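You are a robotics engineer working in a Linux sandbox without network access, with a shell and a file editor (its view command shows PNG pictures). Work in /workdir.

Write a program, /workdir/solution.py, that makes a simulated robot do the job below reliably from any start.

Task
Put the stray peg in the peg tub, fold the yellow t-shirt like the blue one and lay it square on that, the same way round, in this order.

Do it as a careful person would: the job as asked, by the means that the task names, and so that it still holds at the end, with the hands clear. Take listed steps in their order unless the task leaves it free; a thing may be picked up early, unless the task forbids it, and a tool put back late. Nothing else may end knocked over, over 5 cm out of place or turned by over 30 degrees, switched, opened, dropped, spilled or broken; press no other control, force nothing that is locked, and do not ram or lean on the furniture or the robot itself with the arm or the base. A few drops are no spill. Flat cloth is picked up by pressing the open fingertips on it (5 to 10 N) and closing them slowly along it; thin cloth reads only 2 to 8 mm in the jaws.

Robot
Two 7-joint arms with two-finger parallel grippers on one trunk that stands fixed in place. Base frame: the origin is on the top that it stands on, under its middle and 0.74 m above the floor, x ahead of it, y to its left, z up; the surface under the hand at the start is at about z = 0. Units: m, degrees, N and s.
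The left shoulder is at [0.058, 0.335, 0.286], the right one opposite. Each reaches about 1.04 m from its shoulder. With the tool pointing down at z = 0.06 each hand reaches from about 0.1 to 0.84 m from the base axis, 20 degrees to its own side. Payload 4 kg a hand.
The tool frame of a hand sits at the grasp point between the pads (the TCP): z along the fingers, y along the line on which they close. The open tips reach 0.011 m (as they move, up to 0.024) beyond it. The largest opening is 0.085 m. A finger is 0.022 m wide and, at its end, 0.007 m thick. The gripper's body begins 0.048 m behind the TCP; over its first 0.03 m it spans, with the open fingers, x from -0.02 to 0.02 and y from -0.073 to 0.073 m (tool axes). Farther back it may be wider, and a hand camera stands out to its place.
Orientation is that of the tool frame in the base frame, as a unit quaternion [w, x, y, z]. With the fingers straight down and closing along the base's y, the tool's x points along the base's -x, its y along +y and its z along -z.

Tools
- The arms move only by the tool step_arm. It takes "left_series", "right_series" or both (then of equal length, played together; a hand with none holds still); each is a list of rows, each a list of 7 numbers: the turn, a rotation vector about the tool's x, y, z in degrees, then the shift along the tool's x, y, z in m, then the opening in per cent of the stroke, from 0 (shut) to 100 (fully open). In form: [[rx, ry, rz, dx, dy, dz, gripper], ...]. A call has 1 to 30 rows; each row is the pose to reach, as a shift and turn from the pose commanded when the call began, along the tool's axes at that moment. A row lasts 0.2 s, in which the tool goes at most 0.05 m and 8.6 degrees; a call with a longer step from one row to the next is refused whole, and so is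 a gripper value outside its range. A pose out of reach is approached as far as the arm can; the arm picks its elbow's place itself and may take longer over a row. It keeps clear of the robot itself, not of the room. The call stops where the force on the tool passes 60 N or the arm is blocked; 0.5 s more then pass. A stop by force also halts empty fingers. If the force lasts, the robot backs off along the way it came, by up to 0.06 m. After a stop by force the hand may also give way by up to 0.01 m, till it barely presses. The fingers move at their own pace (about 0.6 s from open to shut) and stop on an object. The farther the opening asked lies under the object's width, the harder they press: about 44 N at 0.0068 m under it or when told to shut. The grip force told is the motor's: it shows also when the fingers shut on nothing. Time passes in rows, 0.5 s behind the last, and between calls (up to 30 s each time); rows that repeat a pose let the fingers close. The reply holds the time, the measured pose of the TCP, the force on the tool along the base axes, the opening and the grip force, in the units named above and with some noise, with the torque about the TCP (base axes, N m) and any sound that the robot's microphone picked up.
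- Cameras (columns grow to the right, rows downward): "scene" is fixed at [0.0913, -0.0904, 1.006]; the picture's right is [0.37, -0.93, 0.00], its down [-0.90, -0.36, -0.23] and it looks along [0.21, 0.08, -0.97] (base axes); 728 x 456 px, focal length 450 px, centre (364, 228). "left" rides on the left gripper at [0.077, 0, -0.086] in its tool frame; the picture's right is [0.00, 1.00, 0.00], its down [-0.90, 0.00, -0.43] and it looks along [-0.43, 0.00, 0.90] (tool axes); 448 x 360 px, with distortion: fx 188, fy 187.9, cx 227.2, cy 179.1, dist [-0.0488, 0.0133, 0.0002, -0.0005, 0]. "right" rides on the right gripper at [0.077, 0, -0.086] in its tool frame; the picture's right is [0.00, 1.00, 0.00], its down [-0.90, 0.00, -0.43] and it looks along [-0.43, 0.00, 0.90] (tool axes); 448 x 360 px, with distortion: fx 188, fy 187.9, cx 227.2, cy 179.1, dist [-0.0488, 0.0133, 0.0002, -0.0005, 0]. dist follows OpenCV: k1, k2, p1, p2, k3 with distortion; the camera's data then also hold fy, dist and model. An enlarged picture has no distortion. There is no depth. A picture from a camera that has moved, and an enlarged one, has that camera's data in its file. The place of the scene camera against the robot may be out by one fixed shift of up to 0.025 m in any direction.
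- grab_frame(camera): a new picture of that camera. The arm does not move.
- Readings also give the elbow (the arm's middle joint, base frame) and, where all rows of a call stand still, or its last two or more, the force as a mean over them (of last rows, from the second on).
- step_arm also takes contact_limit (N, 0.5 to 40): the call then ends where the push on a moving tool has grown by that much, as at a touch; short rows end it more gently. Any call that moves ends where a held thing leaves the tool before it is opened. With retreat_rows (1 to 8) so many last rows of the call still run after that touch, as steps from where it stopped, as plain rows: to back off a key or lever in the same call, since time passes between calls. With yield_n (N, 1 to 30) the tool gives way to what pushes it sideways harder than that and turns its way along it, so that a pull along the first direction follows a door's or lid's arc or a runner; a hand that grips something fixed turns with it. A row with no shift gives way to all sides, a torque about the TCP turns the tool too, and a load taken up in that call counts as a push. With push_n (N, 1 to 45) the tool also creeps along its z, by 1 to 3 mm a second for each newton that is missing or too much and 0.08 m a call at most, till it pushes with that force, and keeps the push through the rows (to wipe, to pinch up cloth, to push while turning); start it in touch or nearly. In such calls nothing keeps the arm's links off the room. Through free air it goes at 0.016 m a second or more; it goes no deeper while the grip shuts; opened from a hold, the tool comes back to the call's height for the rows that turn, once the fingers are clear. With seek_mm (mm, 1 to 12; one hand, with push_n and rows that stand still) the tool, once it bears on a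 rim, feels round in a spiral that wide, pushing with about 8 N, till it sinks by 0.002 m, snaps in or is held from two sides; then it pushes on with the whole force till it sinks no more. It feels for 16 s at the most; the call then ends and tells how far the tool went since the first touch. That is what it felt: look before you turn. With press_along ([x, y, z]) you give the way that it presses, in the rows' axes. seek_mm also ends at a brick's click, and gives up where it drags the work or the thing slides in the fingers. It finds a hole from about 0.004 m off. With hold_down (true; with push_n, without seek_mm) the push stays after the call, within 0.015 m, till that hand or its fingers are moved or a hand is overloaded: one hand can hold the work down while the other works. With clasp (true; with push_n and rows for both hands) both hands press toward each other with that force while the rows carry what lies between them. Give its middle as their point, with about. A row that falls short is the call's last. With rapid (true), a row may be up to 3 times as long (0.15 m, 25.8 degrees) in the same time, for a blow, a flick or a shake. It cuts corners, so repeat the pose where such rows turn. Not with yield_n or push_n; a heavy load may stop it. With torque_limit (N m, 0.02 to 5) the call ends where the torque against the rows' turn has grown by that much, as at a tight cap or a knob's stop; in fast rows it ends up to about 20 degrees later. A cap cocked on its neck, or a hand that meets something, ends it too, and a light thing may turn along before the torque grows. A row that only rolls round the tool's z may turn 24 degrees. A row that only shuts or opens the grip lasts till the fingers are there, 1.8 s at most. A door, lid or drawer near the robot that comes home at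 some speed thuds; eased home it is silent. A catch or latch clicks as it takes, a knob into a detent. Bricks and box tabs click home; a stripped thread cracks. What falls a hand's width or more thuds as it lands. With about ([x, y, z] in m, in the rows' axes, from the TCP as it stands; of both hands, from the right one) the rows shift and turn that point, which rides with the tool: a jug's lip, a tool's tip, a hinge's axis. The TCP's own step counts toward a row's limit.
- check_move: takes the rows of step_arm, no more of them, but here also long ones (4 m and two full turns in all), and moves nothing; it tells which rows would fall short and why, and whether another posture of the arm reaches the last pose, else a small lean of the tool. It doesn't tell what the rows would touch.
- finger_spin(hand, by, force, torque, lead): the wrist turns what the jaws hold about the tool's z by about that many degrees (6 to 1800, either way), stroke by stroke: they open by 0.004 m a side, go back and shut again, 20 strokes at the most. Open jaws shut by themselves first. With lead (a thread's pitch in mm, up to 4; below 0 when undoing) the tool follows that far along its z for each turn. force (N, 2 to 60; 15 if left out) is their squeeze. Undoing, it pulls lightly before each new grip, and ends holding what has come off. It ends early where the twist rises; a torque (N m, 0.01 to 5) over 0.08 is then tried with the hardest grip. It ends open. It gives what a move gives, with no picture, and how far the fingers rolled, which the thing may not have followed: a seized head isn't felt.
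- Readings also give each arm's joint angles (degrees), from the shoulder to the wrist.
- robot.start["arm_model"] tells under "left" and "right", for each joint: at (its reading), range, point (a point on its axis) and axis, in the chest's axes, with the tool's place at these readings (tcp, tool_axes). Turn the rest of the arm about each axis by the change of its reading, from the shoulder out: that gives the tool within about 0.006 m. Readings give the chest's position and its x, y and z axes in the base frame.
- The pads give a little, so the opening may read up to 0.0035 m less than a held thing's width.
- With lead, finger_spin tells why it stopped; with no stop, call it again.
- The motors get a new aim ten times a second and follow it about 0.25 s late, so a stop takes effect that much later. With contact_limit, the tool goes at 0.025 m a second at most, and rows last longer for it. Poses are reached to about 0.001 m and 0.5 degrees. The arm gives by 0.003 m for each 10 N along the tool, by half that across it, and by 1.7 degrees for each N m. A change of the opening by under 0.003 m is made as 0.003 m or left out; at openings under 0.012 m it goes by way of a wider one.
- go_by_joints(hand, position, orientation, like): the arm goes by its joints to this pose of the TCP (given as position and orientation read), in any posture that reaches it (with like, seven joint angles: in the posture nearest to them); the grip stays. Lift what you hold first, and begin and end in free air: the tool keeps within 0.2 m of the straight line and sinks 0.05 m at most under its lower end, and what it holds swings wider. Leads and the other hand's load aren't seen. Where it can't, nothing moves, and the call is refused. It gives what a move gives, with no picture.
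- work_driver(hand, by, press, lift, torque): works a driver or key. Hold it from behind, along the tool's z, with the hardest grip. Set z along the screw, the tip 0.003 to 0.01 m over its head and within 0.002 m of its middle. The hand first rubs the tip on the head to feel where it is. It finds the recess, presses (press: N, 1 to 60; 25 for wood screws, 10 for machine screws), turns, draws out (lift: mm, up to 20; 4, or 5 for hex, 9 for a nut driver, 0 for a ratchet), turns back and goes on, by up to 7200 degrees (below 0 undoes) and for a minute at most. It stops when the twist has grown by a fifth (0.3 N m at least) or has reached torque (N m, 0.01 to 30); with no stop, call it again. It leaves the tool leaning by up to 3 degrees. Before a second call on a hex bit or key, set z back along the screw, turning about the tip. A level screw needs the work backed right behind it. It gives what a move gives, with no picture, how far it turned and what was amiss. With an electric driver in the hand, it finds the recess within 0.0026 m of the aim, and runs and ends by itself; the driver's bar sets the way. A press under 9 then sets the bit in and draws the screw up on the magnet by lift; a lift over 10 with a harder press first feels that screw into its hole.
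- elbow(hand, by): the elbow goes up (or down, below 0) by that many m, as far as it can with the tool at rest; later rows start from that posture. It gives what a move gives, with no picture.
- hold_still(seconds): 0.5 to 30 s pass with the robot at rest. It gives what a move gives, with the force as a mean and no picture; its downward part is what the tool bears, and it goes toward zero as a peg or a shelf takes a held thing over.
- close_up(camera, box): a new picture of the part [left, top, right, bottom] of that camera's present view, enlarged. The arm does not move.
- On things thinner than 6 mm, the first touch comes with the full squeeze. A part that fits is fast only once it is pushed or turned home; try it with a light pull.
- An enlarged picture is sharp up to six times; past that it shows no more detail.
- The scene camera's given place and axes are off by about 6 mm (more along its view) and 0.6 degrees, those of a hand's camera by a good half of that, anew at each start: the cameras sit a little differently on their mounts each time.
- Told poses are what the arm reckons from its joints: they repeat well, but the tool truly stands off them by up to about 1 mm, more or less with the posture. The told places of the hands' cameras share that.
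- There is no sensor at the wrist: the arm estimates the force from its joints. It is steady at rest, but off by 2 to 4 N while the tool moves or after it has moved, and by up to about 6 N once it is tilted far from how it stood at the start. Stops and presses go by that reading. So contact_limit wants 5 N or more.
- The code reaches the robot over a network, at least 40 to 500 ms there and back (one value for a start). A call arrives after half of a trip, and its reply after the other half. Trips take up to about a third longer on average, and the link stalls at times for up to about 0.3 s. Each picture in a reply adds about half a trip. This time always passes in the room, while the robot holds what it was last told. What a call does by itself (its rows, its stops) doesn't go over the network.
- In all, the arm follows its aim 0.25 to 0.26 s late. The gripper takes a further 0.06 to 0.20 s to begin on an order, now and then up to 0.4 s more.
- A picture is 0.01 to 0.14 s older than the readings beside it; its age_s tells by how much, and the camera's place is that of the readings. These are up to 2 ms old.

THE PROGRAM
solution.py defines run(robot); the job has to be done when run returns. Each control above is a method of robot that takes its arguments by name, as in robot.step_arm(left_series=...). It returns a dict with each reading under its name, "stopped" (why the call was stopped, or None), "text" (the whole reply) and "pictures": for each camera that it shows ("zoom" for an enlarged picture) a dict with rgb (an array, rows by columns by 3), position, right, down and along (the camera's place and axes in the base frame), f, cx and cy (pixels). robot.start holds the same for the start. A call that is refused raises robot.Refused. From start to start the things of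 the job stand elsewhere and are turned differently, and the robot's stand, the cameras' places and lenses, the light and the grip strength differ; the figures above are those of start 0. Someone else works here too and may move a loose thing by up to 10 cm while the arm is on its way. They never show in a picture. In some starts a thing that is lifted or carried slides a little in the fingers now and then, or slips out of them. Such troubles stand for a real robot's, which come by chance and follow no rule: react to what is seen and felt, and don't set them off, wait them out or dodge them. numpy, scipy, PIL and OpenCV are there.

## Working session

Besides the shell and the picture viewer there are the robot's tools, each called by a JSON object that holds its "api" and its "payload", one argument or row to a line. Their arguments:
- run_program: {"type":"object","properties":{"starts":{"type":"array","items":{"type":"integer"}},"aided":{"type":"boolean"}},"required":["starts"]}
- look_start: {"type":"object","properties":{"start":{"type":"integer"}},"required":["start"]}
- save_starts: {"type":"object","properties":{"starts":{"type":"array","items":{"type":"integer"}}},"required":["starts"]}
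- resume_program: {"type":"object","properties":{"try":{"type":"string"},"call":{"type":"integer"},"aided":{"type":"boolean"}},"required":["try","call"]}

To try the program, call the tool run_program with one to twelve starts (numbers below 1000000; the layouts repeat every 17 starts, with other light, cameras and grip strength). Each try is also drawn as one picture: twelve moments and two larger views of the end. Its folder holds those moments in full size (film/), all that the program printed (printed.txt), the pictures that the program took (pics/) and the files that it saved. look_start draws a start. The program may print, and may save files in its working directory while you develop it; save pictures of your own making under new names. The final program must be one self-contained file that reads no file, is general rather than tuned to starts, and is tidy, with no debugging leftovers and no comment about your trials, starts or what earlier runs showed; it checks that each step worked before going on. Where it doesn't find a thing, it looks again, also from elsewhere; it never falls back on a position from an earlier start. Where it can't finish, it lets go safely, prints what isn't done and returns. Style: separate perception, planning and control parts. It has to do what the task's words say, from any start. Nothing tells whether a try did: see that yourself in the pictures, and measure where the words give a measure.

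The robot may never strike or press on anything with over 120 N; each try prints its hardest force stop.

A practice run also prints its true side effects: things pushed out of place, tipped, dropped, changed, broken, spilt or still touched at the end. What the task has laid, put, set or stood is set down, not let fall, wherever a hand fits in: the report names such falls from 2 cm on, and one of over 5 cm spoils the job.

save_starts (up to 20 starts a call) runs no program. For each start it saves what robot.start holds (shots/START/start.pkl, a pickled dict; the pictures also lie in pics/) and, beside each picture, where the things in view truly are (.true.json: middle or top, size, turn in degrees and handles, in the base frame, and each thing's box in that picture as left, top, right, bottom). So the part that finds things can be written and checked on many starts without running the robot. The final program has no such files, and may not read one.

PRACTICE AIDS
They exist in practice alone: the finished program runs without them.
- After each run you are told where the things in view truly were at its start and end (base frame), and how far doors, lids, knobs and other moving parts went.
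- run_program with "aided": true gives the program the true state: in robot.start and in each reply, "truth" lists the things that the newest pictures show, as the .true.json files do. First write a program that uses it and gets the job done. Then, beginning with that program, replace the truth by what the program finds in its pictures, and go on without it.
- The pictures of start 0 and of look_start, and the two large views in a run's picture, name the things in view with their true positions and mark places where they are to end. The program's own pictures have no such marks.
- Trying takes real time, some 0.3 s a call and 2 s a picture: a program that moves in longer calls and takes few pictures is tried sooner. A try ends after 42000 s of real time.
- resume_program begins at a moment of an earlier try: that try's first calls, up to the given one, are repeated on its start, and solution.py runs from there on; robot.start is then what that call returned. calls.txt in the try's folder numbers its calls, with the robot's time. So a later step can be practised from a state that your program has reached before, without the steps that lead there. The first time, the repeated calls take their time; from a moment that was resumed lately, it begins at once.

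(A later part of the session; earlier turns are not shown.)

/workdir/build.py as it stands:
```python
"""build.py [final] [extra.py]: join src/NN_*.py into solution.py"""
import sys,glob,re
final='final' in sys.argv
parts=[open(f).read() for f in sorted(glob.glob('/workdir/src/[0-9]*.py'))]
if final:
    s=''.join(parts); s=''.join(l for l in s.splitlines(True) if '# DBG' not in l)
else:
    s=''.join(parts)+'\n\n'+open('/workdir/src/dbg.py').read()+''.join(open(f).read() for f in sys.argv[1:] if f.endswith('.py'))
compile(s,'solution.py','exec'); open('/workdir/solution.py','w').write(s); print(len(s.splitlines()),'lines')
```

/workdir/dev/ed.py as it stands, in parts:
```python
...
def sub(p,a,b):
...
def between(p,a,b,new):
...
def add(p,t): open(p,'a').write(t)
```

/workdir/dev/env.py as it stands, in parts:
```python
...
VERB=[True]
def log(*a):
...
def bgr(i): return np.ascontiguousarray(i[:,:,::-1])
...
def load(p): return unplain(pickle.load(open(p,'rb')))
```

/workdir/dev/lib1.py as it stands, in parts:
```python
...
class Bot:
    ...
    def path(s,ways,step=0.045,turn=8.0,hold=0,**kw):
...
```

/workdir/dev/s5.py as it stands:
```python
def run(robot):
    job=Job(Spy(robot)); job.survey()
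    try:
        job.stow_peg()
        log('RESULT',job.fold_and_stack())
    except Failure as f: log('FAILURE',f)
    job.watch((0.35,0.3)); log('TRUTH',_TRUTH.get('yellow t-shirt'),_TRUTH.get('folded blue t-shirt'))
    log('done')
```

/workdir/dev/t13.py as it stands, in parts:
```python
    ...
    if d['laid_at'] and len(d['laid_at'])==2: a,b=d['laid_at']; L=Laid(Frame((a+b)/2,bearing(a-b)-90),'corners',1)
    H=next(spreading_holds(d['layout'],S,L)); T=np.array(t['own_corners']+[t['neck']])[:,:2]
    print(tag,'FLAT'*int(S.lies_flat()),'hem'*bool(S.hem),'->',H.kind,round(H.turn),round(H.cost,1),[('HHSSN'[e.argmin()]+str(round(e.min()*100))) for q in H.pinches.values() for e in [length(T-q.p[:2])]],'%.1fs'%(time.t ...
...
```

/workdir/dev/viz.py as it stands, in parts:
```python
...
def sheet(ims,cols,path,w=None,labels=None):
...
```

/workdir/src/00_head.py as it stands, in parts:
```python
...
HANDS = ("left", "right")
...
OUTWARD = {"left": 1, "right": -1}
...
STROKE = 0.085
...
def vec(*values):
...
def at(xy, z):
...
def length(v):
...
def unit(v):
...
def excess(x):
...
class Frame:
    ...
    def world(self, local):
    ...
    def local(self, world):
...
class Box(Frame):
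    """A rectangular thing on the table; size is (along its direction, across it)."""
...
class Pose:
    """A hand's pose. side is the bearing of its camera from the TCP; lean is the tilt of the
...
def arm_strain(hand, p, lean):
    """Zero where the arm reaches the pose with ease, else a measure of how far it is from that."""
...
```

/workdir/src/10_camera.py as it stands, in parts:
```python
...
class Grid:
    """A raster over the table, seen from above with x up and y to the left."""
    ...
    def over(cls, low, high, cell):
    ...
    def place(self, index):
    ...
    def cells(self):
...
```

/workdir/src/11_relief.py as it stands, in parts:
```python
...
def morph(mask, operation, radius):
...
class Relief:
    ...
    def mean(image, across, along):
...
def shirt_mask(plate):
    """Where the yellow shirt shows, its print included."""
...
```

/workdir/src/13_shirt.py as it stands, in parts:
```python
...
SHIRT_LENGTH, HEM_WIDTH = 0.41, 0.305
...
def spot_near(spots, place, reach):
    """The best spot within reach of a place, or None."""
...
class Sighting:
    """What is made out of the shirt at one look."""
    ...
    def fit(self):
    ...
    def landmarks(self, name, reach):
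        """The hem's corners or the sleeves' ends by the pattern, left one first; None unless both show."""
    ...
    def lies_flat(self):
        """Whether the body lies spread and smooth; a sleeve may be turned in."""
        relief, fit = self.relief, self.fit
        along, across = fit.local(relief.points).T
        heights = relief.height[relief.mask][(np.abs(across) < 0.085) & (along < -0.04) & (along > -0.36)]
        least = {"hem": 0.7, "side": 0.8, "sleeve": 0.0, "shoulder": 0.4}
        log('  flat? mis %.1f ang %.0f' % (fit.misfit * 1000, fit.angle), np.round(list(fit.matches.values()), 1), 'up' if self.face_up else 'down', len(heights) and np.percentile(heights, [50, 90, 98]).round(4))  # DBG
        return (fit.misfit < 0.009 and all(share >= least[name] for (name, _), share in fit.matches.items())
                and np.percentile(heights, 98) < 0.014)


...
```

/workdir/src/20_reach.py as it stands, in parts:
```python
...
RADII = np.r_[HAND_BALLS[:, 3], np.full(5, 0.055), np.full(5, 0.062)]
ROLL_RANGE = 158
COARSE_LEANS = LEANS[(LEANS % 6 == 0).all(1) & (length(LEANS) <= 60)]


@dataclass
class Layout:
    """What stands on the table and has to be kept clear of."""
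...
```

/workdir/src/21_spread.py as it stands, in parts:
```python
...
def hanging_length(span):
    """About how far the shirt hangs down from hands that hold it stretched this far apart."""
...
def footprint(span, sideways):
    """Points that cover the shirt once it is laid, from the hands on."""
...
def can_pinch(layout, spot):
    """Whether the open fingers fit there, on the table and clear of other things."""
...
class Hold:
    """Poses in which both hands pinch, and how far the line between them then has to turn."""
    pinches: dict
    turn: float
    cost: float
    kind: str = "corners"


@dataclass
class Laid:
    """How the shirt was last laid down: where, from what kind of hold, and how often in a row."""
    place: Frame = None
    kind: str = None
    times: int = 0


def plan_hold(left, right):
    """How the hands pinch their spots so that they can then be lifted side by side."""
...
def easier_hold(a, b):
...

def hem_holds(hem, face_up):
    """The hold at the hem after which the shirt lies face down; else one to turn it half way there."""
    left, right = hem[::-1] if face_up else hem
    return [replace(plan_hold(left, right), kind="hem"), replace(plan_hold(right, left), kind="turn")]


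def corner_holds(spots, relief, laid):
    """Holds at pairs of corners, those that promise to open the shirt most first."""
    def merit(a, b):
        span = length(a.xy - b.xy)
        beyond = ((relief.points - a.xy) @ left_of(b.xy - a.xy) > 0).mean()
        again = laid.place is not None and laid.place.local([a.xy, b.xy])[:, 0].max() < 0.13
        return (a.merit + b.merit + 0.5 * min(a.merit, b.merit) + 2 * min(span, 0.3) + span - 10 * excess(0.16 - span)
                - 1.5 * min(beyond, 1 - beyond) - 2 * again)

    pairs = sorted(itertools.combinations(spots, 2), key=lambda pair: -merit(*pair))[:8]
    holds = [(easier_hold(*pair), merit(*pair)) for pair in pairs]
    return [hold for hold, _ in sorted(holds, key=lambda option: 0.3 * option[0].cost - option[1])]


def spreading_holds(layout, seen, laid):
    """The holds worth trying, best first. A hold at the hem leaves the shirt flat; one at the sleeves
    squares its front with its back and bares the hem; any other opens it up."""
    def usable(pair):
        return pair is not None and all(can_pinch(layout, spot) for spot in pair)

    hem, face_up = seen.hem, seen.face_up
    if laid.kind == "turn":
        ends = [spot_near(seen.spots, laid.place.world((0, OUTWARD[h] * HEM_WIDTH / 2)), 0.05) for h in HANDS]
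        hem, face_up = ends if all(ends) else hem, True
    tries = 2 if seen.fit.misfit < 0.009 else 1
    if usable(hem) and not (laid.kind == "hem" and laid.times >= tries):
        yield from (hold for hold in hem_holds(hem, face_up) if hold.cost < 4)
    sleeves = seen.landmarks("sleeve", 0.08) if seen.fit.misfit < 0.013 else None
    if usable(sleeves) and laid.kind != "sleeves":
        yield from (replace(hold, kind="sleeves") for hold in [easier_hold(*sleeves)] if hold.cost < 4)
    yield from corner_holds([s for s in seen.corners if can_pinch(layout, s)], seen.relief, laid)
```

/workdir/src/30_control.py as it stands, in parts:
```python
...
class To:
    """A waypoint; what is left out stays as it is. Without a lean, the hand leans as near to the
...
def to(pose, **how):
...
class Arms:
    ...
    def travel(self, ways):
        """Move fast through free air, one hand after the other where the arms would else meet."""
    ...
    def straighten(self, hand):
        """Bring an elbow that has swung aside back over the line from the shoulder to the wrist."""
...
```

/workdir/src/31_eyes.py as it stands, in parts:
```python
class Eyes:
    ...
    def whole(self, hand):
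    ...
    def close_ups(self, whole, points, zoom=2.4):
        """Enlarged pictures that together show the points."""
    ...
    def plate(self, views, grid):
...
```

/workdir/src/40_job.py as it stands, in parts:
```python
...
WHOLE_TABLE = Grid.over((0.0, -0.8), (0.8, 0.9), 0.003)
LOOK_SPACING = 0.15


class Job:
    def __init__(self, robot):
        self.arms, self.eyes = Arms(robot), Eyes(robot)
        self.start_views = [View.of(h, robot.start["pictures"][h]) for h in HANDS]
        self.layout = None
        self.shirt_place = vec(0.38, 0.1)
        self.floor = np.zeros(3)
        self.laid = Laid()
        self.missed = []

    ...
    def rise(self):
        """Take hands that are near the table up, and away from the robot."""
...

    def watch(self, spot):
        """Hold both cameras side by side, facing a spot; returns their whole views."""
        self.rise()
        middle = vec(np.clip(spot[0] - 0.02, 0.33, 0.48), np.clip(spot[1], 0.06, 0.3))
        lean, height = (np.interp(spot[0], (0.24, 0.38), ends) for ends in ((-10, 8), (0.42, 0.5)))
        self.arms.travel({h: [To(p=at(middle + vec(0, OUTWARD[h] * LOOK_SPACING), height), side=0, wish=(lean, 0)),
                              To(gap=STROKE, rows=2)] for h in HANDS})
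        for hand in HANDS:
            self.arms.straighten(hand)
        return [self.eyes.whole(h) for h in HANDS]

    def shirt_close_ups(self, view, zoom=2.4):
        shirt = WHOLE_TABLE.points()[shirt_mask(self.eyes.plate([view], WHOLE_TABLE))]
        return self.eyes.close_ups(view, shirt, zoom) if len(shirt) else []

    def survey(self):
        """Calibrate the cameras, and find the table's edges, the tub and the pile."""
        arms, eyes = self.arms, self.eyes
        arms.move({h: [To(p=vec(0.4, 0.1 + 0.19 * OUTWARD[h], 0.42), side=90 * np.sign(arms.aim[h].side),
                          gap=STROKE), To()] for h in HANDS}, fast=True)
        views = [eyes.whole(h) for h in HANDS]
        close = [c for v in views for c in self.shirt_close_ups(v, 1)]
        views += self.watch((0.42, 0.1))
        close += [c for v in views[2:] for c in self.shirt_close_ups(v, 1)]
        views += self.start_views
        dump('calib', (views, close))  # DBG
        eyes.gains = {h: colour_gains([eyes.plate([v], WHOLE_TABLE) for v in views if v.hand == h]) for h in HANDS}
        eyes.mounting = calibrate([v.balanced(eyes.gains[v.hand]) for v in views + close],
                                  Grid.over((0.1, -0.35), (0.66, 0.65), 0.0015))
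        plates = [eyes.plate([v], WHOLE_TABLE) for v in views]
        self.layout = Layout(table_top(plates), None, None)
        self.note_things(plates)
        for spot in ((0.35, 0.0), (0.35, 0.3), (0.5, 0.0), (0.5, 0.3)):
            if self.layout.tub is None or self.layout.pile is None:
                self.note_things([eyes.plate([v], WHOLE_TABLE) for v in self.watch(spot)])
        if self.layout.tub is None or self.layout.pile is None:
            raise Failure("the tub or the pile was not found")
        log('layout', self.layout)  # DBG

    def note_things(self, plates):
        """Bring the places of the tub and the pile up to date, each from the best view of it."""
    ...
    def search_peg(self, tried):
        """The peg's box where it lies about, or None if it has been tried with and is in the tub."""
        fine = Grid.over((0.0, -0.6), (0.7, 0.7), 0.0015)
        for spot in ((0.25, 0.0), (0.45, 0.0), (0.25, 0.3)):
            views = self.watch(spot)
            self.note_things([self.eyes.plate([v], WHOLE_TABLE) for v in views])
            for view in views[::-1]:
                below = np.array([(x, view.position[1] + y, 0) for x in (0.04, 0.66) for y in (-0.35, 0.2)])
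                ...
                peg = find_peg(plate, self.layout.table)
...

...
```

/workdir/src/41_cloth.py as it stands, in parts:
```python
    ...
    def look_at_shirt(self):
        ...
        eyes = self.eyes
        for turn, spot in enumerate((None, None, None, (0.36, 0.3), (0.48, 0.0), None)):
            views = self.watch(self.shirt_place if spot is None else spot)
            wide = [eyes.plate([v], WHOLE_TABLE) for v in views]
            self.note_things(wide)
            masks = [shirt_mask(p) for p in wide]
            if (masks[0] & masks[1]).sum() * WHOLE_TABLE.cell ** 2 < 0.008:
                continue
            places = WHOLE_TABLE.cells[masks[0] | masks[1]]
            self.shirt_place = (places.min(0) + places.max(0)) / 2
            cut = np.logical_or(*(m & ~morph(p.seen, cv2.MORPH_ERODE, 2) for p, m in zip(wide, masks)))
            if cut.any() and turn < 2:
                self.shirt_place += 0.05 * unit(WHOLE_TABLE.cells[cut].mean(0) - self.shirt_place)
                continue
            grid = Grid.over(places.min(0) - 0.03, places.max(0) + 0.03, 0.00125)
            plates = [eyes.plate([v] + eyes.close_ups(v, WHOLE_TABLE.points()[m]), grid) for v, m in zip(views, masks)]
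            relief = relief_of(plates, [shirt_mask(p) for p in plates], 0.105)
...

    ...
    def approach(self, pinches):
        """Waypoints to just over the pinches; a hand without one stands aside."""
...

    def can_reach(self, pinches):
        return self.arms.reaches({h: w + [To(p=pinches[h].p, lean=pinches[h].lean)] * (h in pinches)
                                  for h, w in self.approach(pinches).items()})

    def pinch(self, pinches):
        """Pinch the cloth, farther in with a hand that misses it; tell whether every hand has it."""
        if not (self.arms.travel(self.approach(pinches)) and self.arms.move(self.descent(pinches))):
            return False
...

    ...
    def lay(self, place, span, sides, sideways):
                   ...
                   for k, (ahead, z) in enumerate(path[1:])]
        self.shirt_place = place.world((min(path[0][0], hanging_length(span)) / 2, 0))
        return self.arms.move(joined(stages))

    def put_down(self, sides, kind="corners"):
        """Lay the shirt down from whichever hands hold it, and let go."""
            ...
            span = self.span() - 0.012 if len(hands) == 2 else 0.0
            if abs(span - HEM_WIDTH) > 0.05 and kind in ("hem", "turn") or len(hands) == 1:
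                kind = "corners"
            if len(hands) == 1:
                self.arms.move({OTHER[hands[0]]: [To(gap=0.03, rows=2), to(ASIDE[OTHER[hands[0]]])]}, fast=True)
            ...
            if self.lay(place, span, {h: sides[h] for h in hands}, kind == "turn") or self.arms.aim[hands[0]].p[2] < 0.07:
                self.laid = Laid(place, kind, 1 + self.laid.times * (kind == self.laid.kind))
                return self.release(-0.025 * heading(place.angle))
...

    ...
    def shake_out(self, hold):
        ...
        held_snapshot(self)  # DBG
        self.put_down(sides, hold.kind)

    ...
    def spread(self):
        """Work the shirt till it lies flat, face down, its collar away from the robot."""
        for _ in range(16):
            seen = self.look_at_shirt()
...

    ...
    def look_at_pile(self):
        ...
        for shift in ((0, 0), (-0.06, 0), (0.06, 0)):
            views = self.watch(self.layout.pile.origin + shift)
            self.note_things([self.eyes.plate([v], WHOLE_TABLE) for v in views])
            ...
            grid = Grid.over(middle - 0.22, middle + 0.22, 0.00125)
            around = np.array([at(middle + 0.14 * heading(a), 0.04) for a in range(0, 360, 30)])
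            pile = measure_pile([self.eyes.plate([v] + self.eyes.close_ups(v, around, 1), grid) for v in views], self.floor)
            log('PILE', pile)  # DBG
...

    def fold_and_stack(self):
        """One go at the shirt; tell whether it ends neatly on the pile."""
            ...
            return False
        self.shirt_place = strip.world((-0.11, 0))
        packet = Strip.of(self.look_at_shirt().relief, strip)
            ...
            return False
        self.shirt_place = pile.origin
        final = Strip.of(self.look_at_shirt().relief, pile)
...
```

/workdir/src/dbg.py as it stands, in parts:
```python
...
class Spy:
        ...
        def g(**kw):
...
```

View /workdir/pics/a.png

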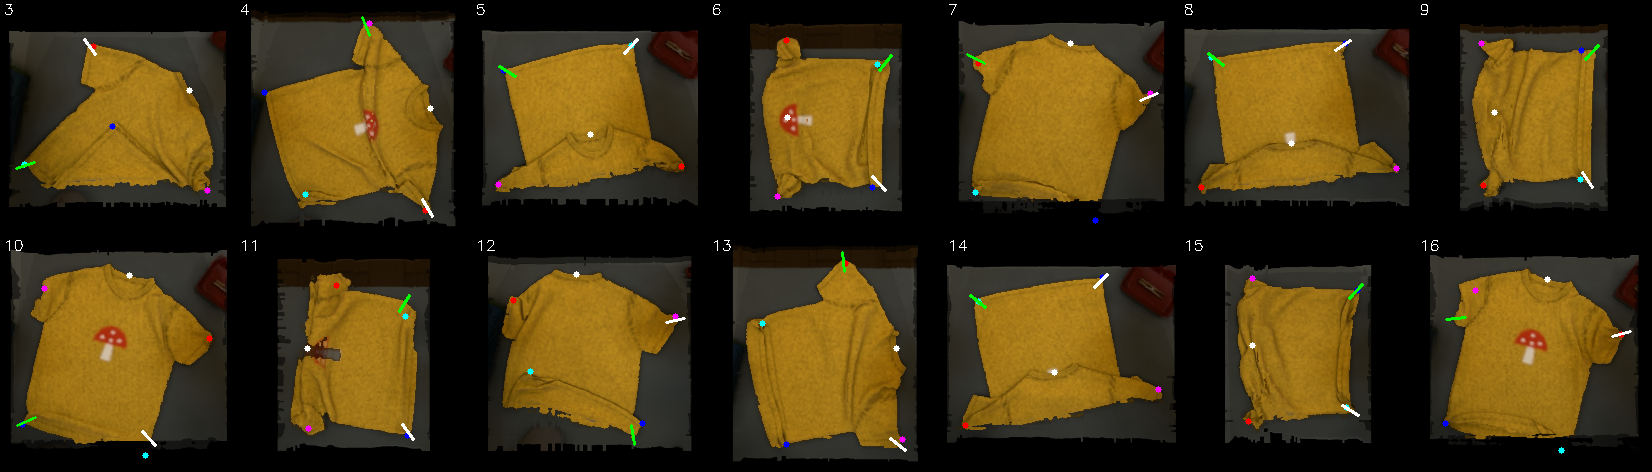

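```bash
cd /workdir/dev; grep -B9 "LOOK 7" ../runs/026_start26/log.txt | cut -c1-230; grep -n "" ../runs/026_start29/calls.txt | tail -32 | cut -c1-110; python3 - <<'E'
from env import *
d=load('/workdir/runs/026_start26/look07.pkl')
ims=[]
for p in d['plates']:
    a=bgr(p.rgb.astype('u1')).copy(); m=shirt_mask(p); a[~p.seen]=(255,0,0); a[m&~morph(m,cv2.MORPH_ERODE,1)]=(0,255,0); ims.append(a)
sheet(ims,2,'/workdir/pics/a.png',w=450)
E
```

```text
lay hem ['left', 'right'] 0.295 [0.16 0.26] -15
  [217.8 1160s] | l [0.196 0.409 0.032] s-52 l[-22. -10.] d[-2.  6.  1.] g2.8 F[0.1, -1.9, 2.2] e0.46 | r [0.126 0.113 0.031] s30 l[0. 0.] d[ 5. -4. -0.] g3.9 F[1.5, 2.0, 7.2] e-0.06
  [221.1 1187s] | l [0.173 0.415 0.094] s-52 l[-22. -10.] d[-1.  6.  1.] g21.6 F[-0.2, -0.1, 1.0] e0.42 | r [0.1   0.117 0.09 ] s30 l[0. 0.] d[ 2. -7. -3.] g22.1 F[-0.1, -0.6, 0.5] e-0.09
  [222.1 1190s] | l [0.199 0.414 0.172] s-52 l[-22. -10.] d[-1.  5.  2.] g21.6 F[-0.3, 0.4, 0.9] e0.38 | r [0.202 0.118 0.168] s30 l[0. 0.] d[ 2. -6. -2.] g22.1 F[0.3, 0.4, 1.8] e-0.14
  [225.1 1192s] | l [0.339 0.358 0.489] s0 l[5. 0.] d[-1.  2.  1.] g85.1 F[0.9, -0.2, 1.4] e0.29 | r [0.341 0.055 0.487] s0 l[6. 4.] d[ 2. -2. -1.] g85.1 F[-1.3, 0.7, 2.6] e-0.22
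  straighten left [-52.2, -7.6, -36.7, 78.3, -5.4, 102.4, 14.0] [-14.4, -6.4, -6.5, 79.2, -1.5, 101.9, 7.4]
  [227.7 1193s] | l [0.34  0.357 0.489] s0 l[5. 0.] d[0. 0. 0.] g85.1 F[-0.3, -0.2, 1.9] e0.32
  [229.5 1196s] | l [0.329 0.325 0.437] s0 l[-6.  0.] d[-1. -1. -0.] g85.1 F[1.3, 0.9, 0.6] e0.33 | r [0.332 0.024 0.437] s0 l[-6.  2.] d[ 2. -2. -0.] g85.1 F[0.8, -0.5, 1.4] e-0.23
  [231.4 1198s] | l [0.339 0.344 0.488] s0 l[5. 0.] d[-0. -0.  0.] g85.1 F[0.2, -0.7, 1.9] e0.32 | r [0.34  0.043 0.487] s0 l[8. 2.] d[ 1. -2. -1.] g85.1 F[-0.6, 0.6, 0.8] e-0.22
LOOK 7 area 0.124 open 0.87 floor [0.001  0.0055 0.0003]
159:159 266.2 s grab_frame
160:160 266.4 s grab_frame
161:161 266.6 s close_up
162:162 266.8 s close_up
163:163 267.4 s check_move
164:164 271.2 s step_arm
165:165 274.3 s step_arm
166:166 279.6 s step_arm
167:167 281.2 s step_arm
168:168 281.2 s grab_frame
169:169 287.8 s step_arm
170:170 290.4 s step_arm
171:171 291.5 s step_arm
172:172 294.2 s step_arm
173:173 296.2 s go_by_joints
174:174 296.3 s grab_frame
175:175 296.4 s grab_frame
176:176 297.9 s step_arm
177:177 298.0 s grab_frame
178:178 298.1 s grab_frame
179:179 299.5 s step_arm
180:180 299.6 s grab_frame
181:181 299.7 s grab_frame
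182:182 300.0 s close_up
183:183 300.1 s close_up
184:184 300.3 s close_up
185:185 300.5 s close_up
186:186 303.4 s step_arm
187:187 303.5 s grab_frame
188:188 303.6 s grab_frame
189:189 303.9 s close_up
190:190 304.0 s close_up
```

View /workdir/pics/a.png

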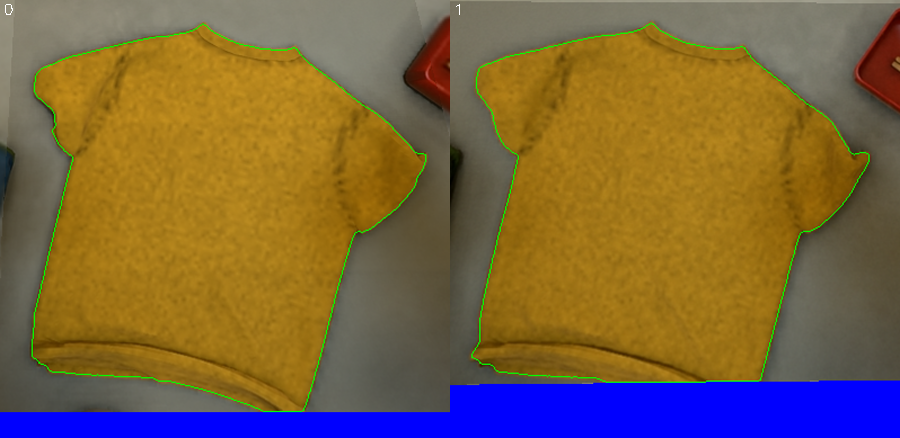

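```bash
cd /workdir/dev; cat > /tmp/p.py <<'E'
from ed import *
add('20_reach.py','''

def around(spot, reach):
    """The low and the high corner of a square zone of the table."""
    return np.asarray(spot, float) + vec([-reach], [reach])


def viewpoints(zone):
    """Poses of both hands, side by side, from which their cameras show a zone with most to spare."""
    x, z, pitch, roll = (g.ravel() for g in np.meshgrid(np.arange(0.28, 0.53, 0.02), np.arange(0.42, 0.57, 0.02),
                                                        np.arange(-20.0, 13, 2), (0.0, 6, 12)))
    sine, cosine = np.sin(np.radians(pitch)), np.cos(np.radians(pitch))
    eye_x, eye_z = x + 0.077 * cosine - 0.086 * sine, z + 0.077 * sine + 0.086 * cosine
    near, far = (eye_x + eye_z * np.tan(np.radians(pitch + limit)) for limit in (-32.5, 18))
    spare = np.minimum(np.minimum(zone[0, 0] - near, far - zone[1, 0]), 0.06)
    cost = -10 * spare + np.abs(z - 0.48) + np.abs(pitch) / 100 + np.abs(x - 0.38) / 4 + roll / 60
    poses = {}
    for hand in HANDS:
        y = np.clip(zone[:, 1].mean(), 0.06, 0.3) + OUTWARD[hand] * LOOK_SPACING
        p, lean = np.stack([x, np.full_like(x, y), z], -1), np.stack([pitch, -OUTWARD[hand] * roll], -1)
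        best = np.argmin(cost + arm_strain(hand, p, lean))
        poses[hand] = Pose(p[best], 0.0, lean[best], STROKE)
    return poses
''')
sub('20_reach.py','ROLL_RANGE = 158\n','ROLL_RANGE = 158\nLOOK_SPACING = 0.15\n')
sub('40_job.py','LOOK_SPACING = 0.15\n','')
between('40_job.py','    def watch(','    def shirt_close_ups','''    def watch(self, zone):
        """Hold both cameras side by side, facing a zone of the table; returns their whole views."""
        self.rise()
        self.arms.travel({h: [To(p=q.p, side=q.side, wish=q.lean), To(gap=q.gap, rows=2)]
                          for h, q in viewpoints(zone).items()})
        for hand in HANDS:
            self.arms.straighten(hand)
        return [self.eyes.whole(h) for h in HANDS]

''')
sub('40_job.py','self.shirt_place = vec(0.38, 0.1)','self.shirt_zone = around((0.4, 0.1), 0.22)')
sub('40_job.py','self.watch((0.42, 0.1))','self.watch(around((0.47, 0.1), 0.22))')
sub('40_job.py','for v in self.watch(spot)])','for v in self.watch(around(spot, 0.22))])')
sub('40_job.py','views = self.watch(spot)','views = self.watch(around(spot, 0.2))')
between('41_cloth.py','        for turn, spot in enumerate(','            grid = Grid.over(places','''        for turn, spot in enumerate((None, None, None, (0.36, 0.3), (0.48, 0.0), None)):
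            views = self.watch(self.shirt_zone if spot is None else around(spot, 0.22))
            wide = [eyes.plate([v], WHOLE_TABLE) for v in views]
            self.note_things(wide)
            masks = [shirt_mask(p) for p in wide]
            if (masks[0] & masks[1]).sum() * WHOLE_TABLE.cell ** 2 < 0.008:
                continue
            places = WHOLE_TABLE.cells[masks[0] | masks[1]]
            cut = WHOLE_TABLE.cells[np.logical_or(*(m & ~morph(p.seen, cv2.MORPH_ERODE, 2) for p, m in zip(wide, masks)))]
            reaches = np.vstack([places, cut + 0.03 * unit(cut - places.mean(0))])
            self.shirt_zone = np.array([reaches.min(0), reaches.max(0)])
            if len(cut): log('  cut', self.shirt_zone.round(2).tolist())  # DBG
            if len(cut) and turn < 2:
                continue
''')
sub('41_cloth.py','''        self.shirt_place = place.world((min(path[0][0], hanging_length(span)) / 2, 0))
''','''        cloth = place.world(np.vstack([footprint(span, sideways), (hanging_length(span) - 0.03, 0)]))
        self.shirt_zone = np.array([cloth.min(0) - 0.02, cloth.max(0)])
''')
sub('41_cloth.py','self.watch(self.layout.pile.origin + shift)','self.watch(around(self.layout.pile.origin + shift, 0.15))')
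sub('41_cloth.py','around = np.array([at(middle','rim = np.array([at(middle')
sub('41_cloth.py','close_ups(v, around, 1)','close_ups(v, rim, 1)')
sub('41_cloth.py','self.shirt_place = strip.world((-0.11, 0))','self.shirt_zone = around(strip.world((-0.11, 0)), 0.15)')
sub('41_cloth.py','self.shirt_place = pile.origin','self.shirt_zone = around(pile.origin, 0.15)')
between('41_cloth.py','    def can_reach','    def pinch(','''    def can_reach(self, pinches):
        ways = self.approach(pinches)
        for hand, q in pinches.items():
            ways[hand].append(to(q))
        return self.arms.reaches(ways)

''')
sub('41_cloth.py','def put_down(self, sides, kind="corners"):','def put_down(self, sides, kind="corners", face_up=None):')
sub('41_cloth.py','''            if abs(span - HEM_WIDTH) > 0.05 and kind in ("hem", "turn") or len(hands) == 1:
                kind = "corners"
''','''            spans = (0.4, 0.6) if kind == "sleeves" else (HEM_WIDTH - 0.08, HEM_WIDTH + 0.04)
            if not spans[0] < span < spans[1]:
                kind, face_up = "corners", None
''')
sub('41_cloth.py','Laid(place, kind, 1 + self.laid.times * (kind == self.laid.kind))','Laid(place, kind, 1 + self.laid.times * (kind == self.laid.kind), face_up)')
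sub('41_cloth.py','self.put_down(sides, hold.kind)','self.put_down(sides, hold.kind, hold.face_up)')
sub('21_spread.py','''    """Poses in which both hands pinch, and how far the line between them then has to turn."""''','''    """Poses in which both hands pinch, how far the line between them then has to turn, and, if
    that is known, whether the shirt will be laid face up."""''')
sub('21_spread.py','''    kind: str = "corners"
''','''    kind: str = "corners"
    face_up: bool = None
''')
sub('21_spread.py','''    times: int = 0
''','''    times: int = 0
    face_up: bool = None
''')
sub('21_spread.py','''@dataclass
class Pinch(''','''def pinchable(layout, seen, spots, reach=0.045):
    """For each spot, the nearest place on the outline at which the fingers fit; None if one has none."""
    found = []
    for spot in spots:
        near = sorted((s for s in seen.spots if length(s.xy - spot.xy) < reach), key=lambda s: length(s.xy - spot.xy))
        options = [spot] + [replace(s, xy=s.xy + deeper * s.inward) for s in near for deeper in (0, 0.008)]
        found.append(next((s for s in options if can_pinch(layout, s)), None))
    return found if all(found) else None


@dataclass
class Pinch(''')
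between('21_spread.py','def hem_holds','def corner_holds','''def hem_holds(hem, face_up):
    """The hold at the hem after which the shirt lies face down; else one to turn it half way there."""
    if face_up is None:
        return [replace(easier_hold(*hem), kind="hem")]
    left, right = hem[::-1] if face_up else hem
    return [replace(plan_hold(left, right), kind="hem"), replace(plan_hold(right, left), kind="turn")]


def sleeve_holds(sleeves, face_up):
    """Holds at the sleeves; first the one after which the shirt lies ready for a hold at the hem."""
    left, right = sleeves[::-1] if face_up else sleeves
    return [replace(plan_hold(left, right), kind="sleeves", face_up=True),
            replace(plan_hold(right, left), kind="sleeves", face_up=False)]


''')
between('21_spread.py','    def usable(pair)',None,'''    hem, face_up = seen.hem, seen.face_up
    if not face_up and not (seen.fit.misfit < 0.013 and seen.relief.area > 0.115):
        face_up = laid.face_up
    if laid.kind == "turn":
        ends = [spot_near(seen.spots, laid.place.world((0, OUTWARD[h] * HEM_WIDTH / 2)), 0.05) for h in HANDS]
        hem, face_up = ends if all(ends) else hem, True
    hem = hem and pinchable(layout, seen, hem)
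    tries = 2 if seen.fit.misfit < 0.009 else 1
    if hem and not (laid.kind == "hem" and laid.times >= tries):
        yield from (hold for hold in hem_holds(hem, face_up) if hold.cost < 4)
    sleeves = seen.fit.misfit < 0.013 and laid.kind != "sleeves" and seen.landmarks("sleeve", 0.08)
    sleeves = sleeves and pinchable(layout, seen, sleeves)
    if sleeves:
        yield from (hold for hold in sleeve_holds(sleeves, seen.face_up) if hold.cost < 4)
    corners = [found[0] for s in seen.corners for found in [pinchable(layout, seen, [s], 0.025)] if found]
    yield from corner_holds(corners, seen.relief, laid)
''')
sub('13_shirt.py','(along > -0.36)]','(along > -0.33)]')
sub('13_shirt.py','and np.percentile(heights, 98) < 0.014)','and (np.percentile(heights, (90, 98)) < (0.0095, 0.014)).all())')
E
PYTHONPATH=. python3 /tmp/p.py; sed -i 's/job.watch((0.35,0.3))/job.watch(around((0.35,0.3),0.2))/' s5.py; cat > t14.py <<'E'
from env import *
VERB[0]=False
for z in [around((0.47,0.1),.22),around((0.25,0),.2),around((0.45,0),.2),np.array([[0.06,-.2],[.54,.3]]),np.array([[0.08,0],[.6,.5]]),around((0.3,0.5),.15),around((0.44,0.5),.15)]:
    print(z[:,0],[(q.p,q.lean) for q in viewpoints(z).values()])
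for f in sorted(glob.glob('/workdir/runs/026_*/look*.pkl')):
    d=load(f); S=Sighting(d['relief']); t=d['truth']['yellow t-shirt']; tag=f.split('start')[1].replace('/look','.')[:-4]
    if S.relief.area<0.09: continue
    H=next(spreading_holds(d['layout'],S,d['laid'])); T=np.array(t['own_corners']+[t['neck']])[:,:2]
    print(tag,d['laid'].kind,'FLAT'*int(S.lies_flat()),'hem'*bool(S.hem),'->',H.kind,H.face_up,round(H.turn),round(H.cost,1),[('HHSSN'[e.argmin()]+str(round(e.min()*100))) for q in H.pinches.values() for e in [length(T-q.p[:2])]],end=' || ')
E
python3 t14.py
```

```text
[0.25 0.69] [(array([0.42, 0.25, 0.5 ]), array([ 6., -0.])), (array([ 0.38, -0.05,  0.5 ]), array([10.,  0.]))]
[0.05 0.45] [(array([0.28, 0.21, 0.46]), array([-2., -0.])), (array([ 0.28, -0.09,  0.46]), array([-2.,  0.]))]
[0.25 0.65] [(array([0.44, 0.21, 0.48]), array([ 2., -0.])), (array([ 0.42, -0.09,  0.48]), array([4., 0.]))]
[0.06 0.54] [(array([0.32, 0.21, 0.48]), array([ 0., -0.])), (array([ 0.32, -0.09,  0.52]), array([ 0., 12.]))]
[0.08 0.6 ] [(array([0.36, 0.4 , 0.48]), array([ 0., -0.])), (array([0.32, 0.1 , 0.52]), array([ 4., 12.]))]
[0.15 0.45] [(array([0.36, 0.45, 0.48]), array([ 0., -0.])), (array([0.28, 0.15, 0.42]), array([2., 0.]))]
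[0.29 0.59] [(array([0.38, 0.45, 0.48]), array([ 2., -0.])), (array([0.36, 0.15, 0.42]), array([8., 0.]))]
25.03 corners   -> corners None -72 1.9 ['H7', 'S1'] || 25.05 corners  hem -> hem None 9 0.0 ['H1', 'H2'] || 25.06 sleeves  hem -> hem None -3 0.0 ['H1', 'H2'] || 25.08 corners  hem -> hem None 82 0.4 ['H1', 'H1'] || 25.09 sleeves  hem -> hem None -1 0.0 ['H1', 'H2'] || 25.10 corners  hem -> hem None -63 0.2 ['H2', 'H1'] || 25.11 hem  hem -> sleeves True -3 0.0 ['S6', 'S5'] || 26.03 corners   -> corners None -61 0.8 ['H0', 'S1'] || 26.04 corners  hem -> sleeves True -109 1.7 ['S1', 'S1'] || 26.05 sleeves  hem -> hem None -11 0.1 ['H1', 'H0'] || 26.07 hem   -> sleeves True 12 0.0 ['S1', 'S1'] || 26.08 sleeves  hem -> hem None -6 0.0 ['H1', 'H1'] || 26.10 hem  hem -> turn None 8 0.8 ['H1', 'H4'] || 26.12 hem   -> corners None -69 0.6 ['H4', 'S1'] || 26.13 corners   -> sleeves True 73 0.2 ['S1', 'S2'] || 26.14 sleeves  hem -> hem None -9 0.0 ['H0', 'H1'] || 26.16 hem   -> sleeves False 5 0.0 ['S8', 'S0'] || 29.03 corners  hem -> hem None 3 2.0 ['S1', 'H6'] || 29.04 hem   -> sleeves False -50 0.8 ['S1', 'S1'] || 29.05 sleeves   -> corners None 60 1.6 ['H1', 'S1'] || 29.06 corners  hem -> hem None -121 3.6 ['H1', 'H2'] || 29.07 sleeves  hem -> hem None -6 0.0 ['H1', 'H1'] || 29.09 hem FLAT hem -> hem None 17 1.5 ['H1', 'H3'] || 
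```

```bash
cd /workdir/dev; cat > mock.py <<'E'
from env import *
def note(*a): pass
import builtins
G=sys.modules['env'].__dict__
G['note']=lambda *a:None; G['held_snapshot']=lambda *a:None; G['_N']=[0]; G['snapshot']=lambda *a:None
class Mock:
    class Refused(Exception): pass
    def __init__(s):
        s.p={'left':vec(.4,.25,.4),'right':vec(.4,-.1,.4)}; s.r={h:Pose(0,0,vec(0,0),0).rotation for h in HANDS}; s.g={h:.085 for h in HANDS}; s.t=0; s.trace=[]
        s.start={'pictures':{h:dict(rgb=np.zeros((4,4,3)),right=[1,0,0],down=[0,1,0],along=[0,0,1],position=[0,0,0],f=1,cx=1,cy=1) for h in HANDS}}
    def st(s):
        d={'stopped':None,'text':'','time':s.t}
        for h in HANDS: d.update({h+'_position':s.p[h],h+'_orientation':np.roll(s.r[h].as_quat(),1),h+'_finger_gap':max(s.g[h],.003),h+'_contact_force':[0,0,0],h+'_joint angles':[0]*7})
        return d
    def hold_still(s,**k): return s.st()
    def check_move(s,**k): return s.st()
    def step_arm(s,rapid=False,contact_limit=None,**k):
        for h in HANDS:
            rows=k.get(h+'_series')
            if not rows: continue
            assert len(rows)<=30; p0,r0=s.p[h],s.r[h]
            for row in rows:
                r=r0*Rotation.from_rotvec(row[:3],degrees=True); p=p0+r0.apply(row[3:6]); f=3 if rapid else 1
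                assert length(p-s.p[h])<=.05*f and np.degrees((s.r[h].inv()*r).magnitude())<=8.6*f and 0<=row[6]<=100,(h,length(p-s.p[h]),np.degrees((s.r[h].inv()*r).magnitude()))
                s.p[h],s.r[h],s.g[h]=p,r,row[6]*STROKE/100; s.trace.append((h,p,s.g[h]))
        s.t+=.2*len(rows or k['left_series'])+.5
        return s.st()
E
cat > t15.py <<'E'
from mock import *
d=load('/workdir/runs/026_start29/look09.pkl'); S=Sighting(d['relief']); R=Mock(); job=Job(R); job.layout=d['layout']
def cut(f):
    m=S.relief.mask&f(*np.moveaxis(S.fit.local(S.relief.grid.cells),-1,0)); return Sighting(replace(S.relief,mask=m))
looks=iter([S,cut(lambda a,c:abs(c)<.092+excess(-a-.15)*.25),cut(lambda a,c:abs(c)<.094),cut(lambda a,c:(abs(c)<.094)&(a>-.22)),S])
job.look_at_shirt=lambda:next(looks); job.look_at_pile=lambda:Box(vec(.442,.259),18.4,vec(.2174,.1777),.0386)
print(job.fold_and_stack(),R.t)
E
python3 t15.py | cut -c1-220
```

```text
  flat? mis 5.7 ang -20 [1.  1.  1.  1.  0.4 1.  1.  1. ] down [0.005 0.006 0.007]
PLAN move {'left': ([0.492, 0.098], -20, [0.0, 0.0])} 0 0.26
PLAN move {'right': ([0.354, -0.267], -20, [-6.0, 2.0])} 0 0.28
PLAN move {'left': ([0.191, 0.175], -20, [-14.0, 6.0])} 0 0.4
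PLAN move {'left': ([0.091, -0.1], -20, [0.0, 0.0])} 0 0.35
STRIP [-0.425  0.007] [[94.0, -94.0], [94.0, -94.0], [94.0, -94.0], [94.0, -94.0], [94.0, -94.0], [94.0, -94.0], [94.0, -94.0], [94.0, -94.0]]
PLAN move {'left': ([0.156, 0.113], 55, [-24.0, -6.0]), 'right': ([0.103, -0.03], 85, [-12.0, 0.0])} 0 2.09
  in turn [0.028, 0.03, -0.044]
PACKET [-0.22   0.007] [[94.0, -94.0], [94.0, -94.0], [94.0, -94.0], [94.0, -94.0], [94.0, -94.0]]
PLAN move {'left': ([0.346, 0.046], 70, [-6.0, -12.0]), 'right': ([0.291, -0.102], 70, [0.0, -6.0])} 0 1.31
FINAL [-0.409 -0.022] [[0.0, 0.0], [0.0, 0.0], [-151.0, -331.0], [-133.0, -399.0], [-103.0, -421.0]]
True 52.79999999999999
```

```bash
cd /workdir && sed -i 's/for _ in range(16):/for _ in range(MOST_HOLDS):/' src/41_cloth.py && sed -i 's/^WHOLE_TABLE = \(.*\)$/WHOLE_TABLE = \1\nMOST_HOLDS = 20/' src/40_job.py && sed -i '1i MOST_HOLDS=10' dev/s5.py && python3 build.py dev/s5.py
```

```text
1840 lines
```

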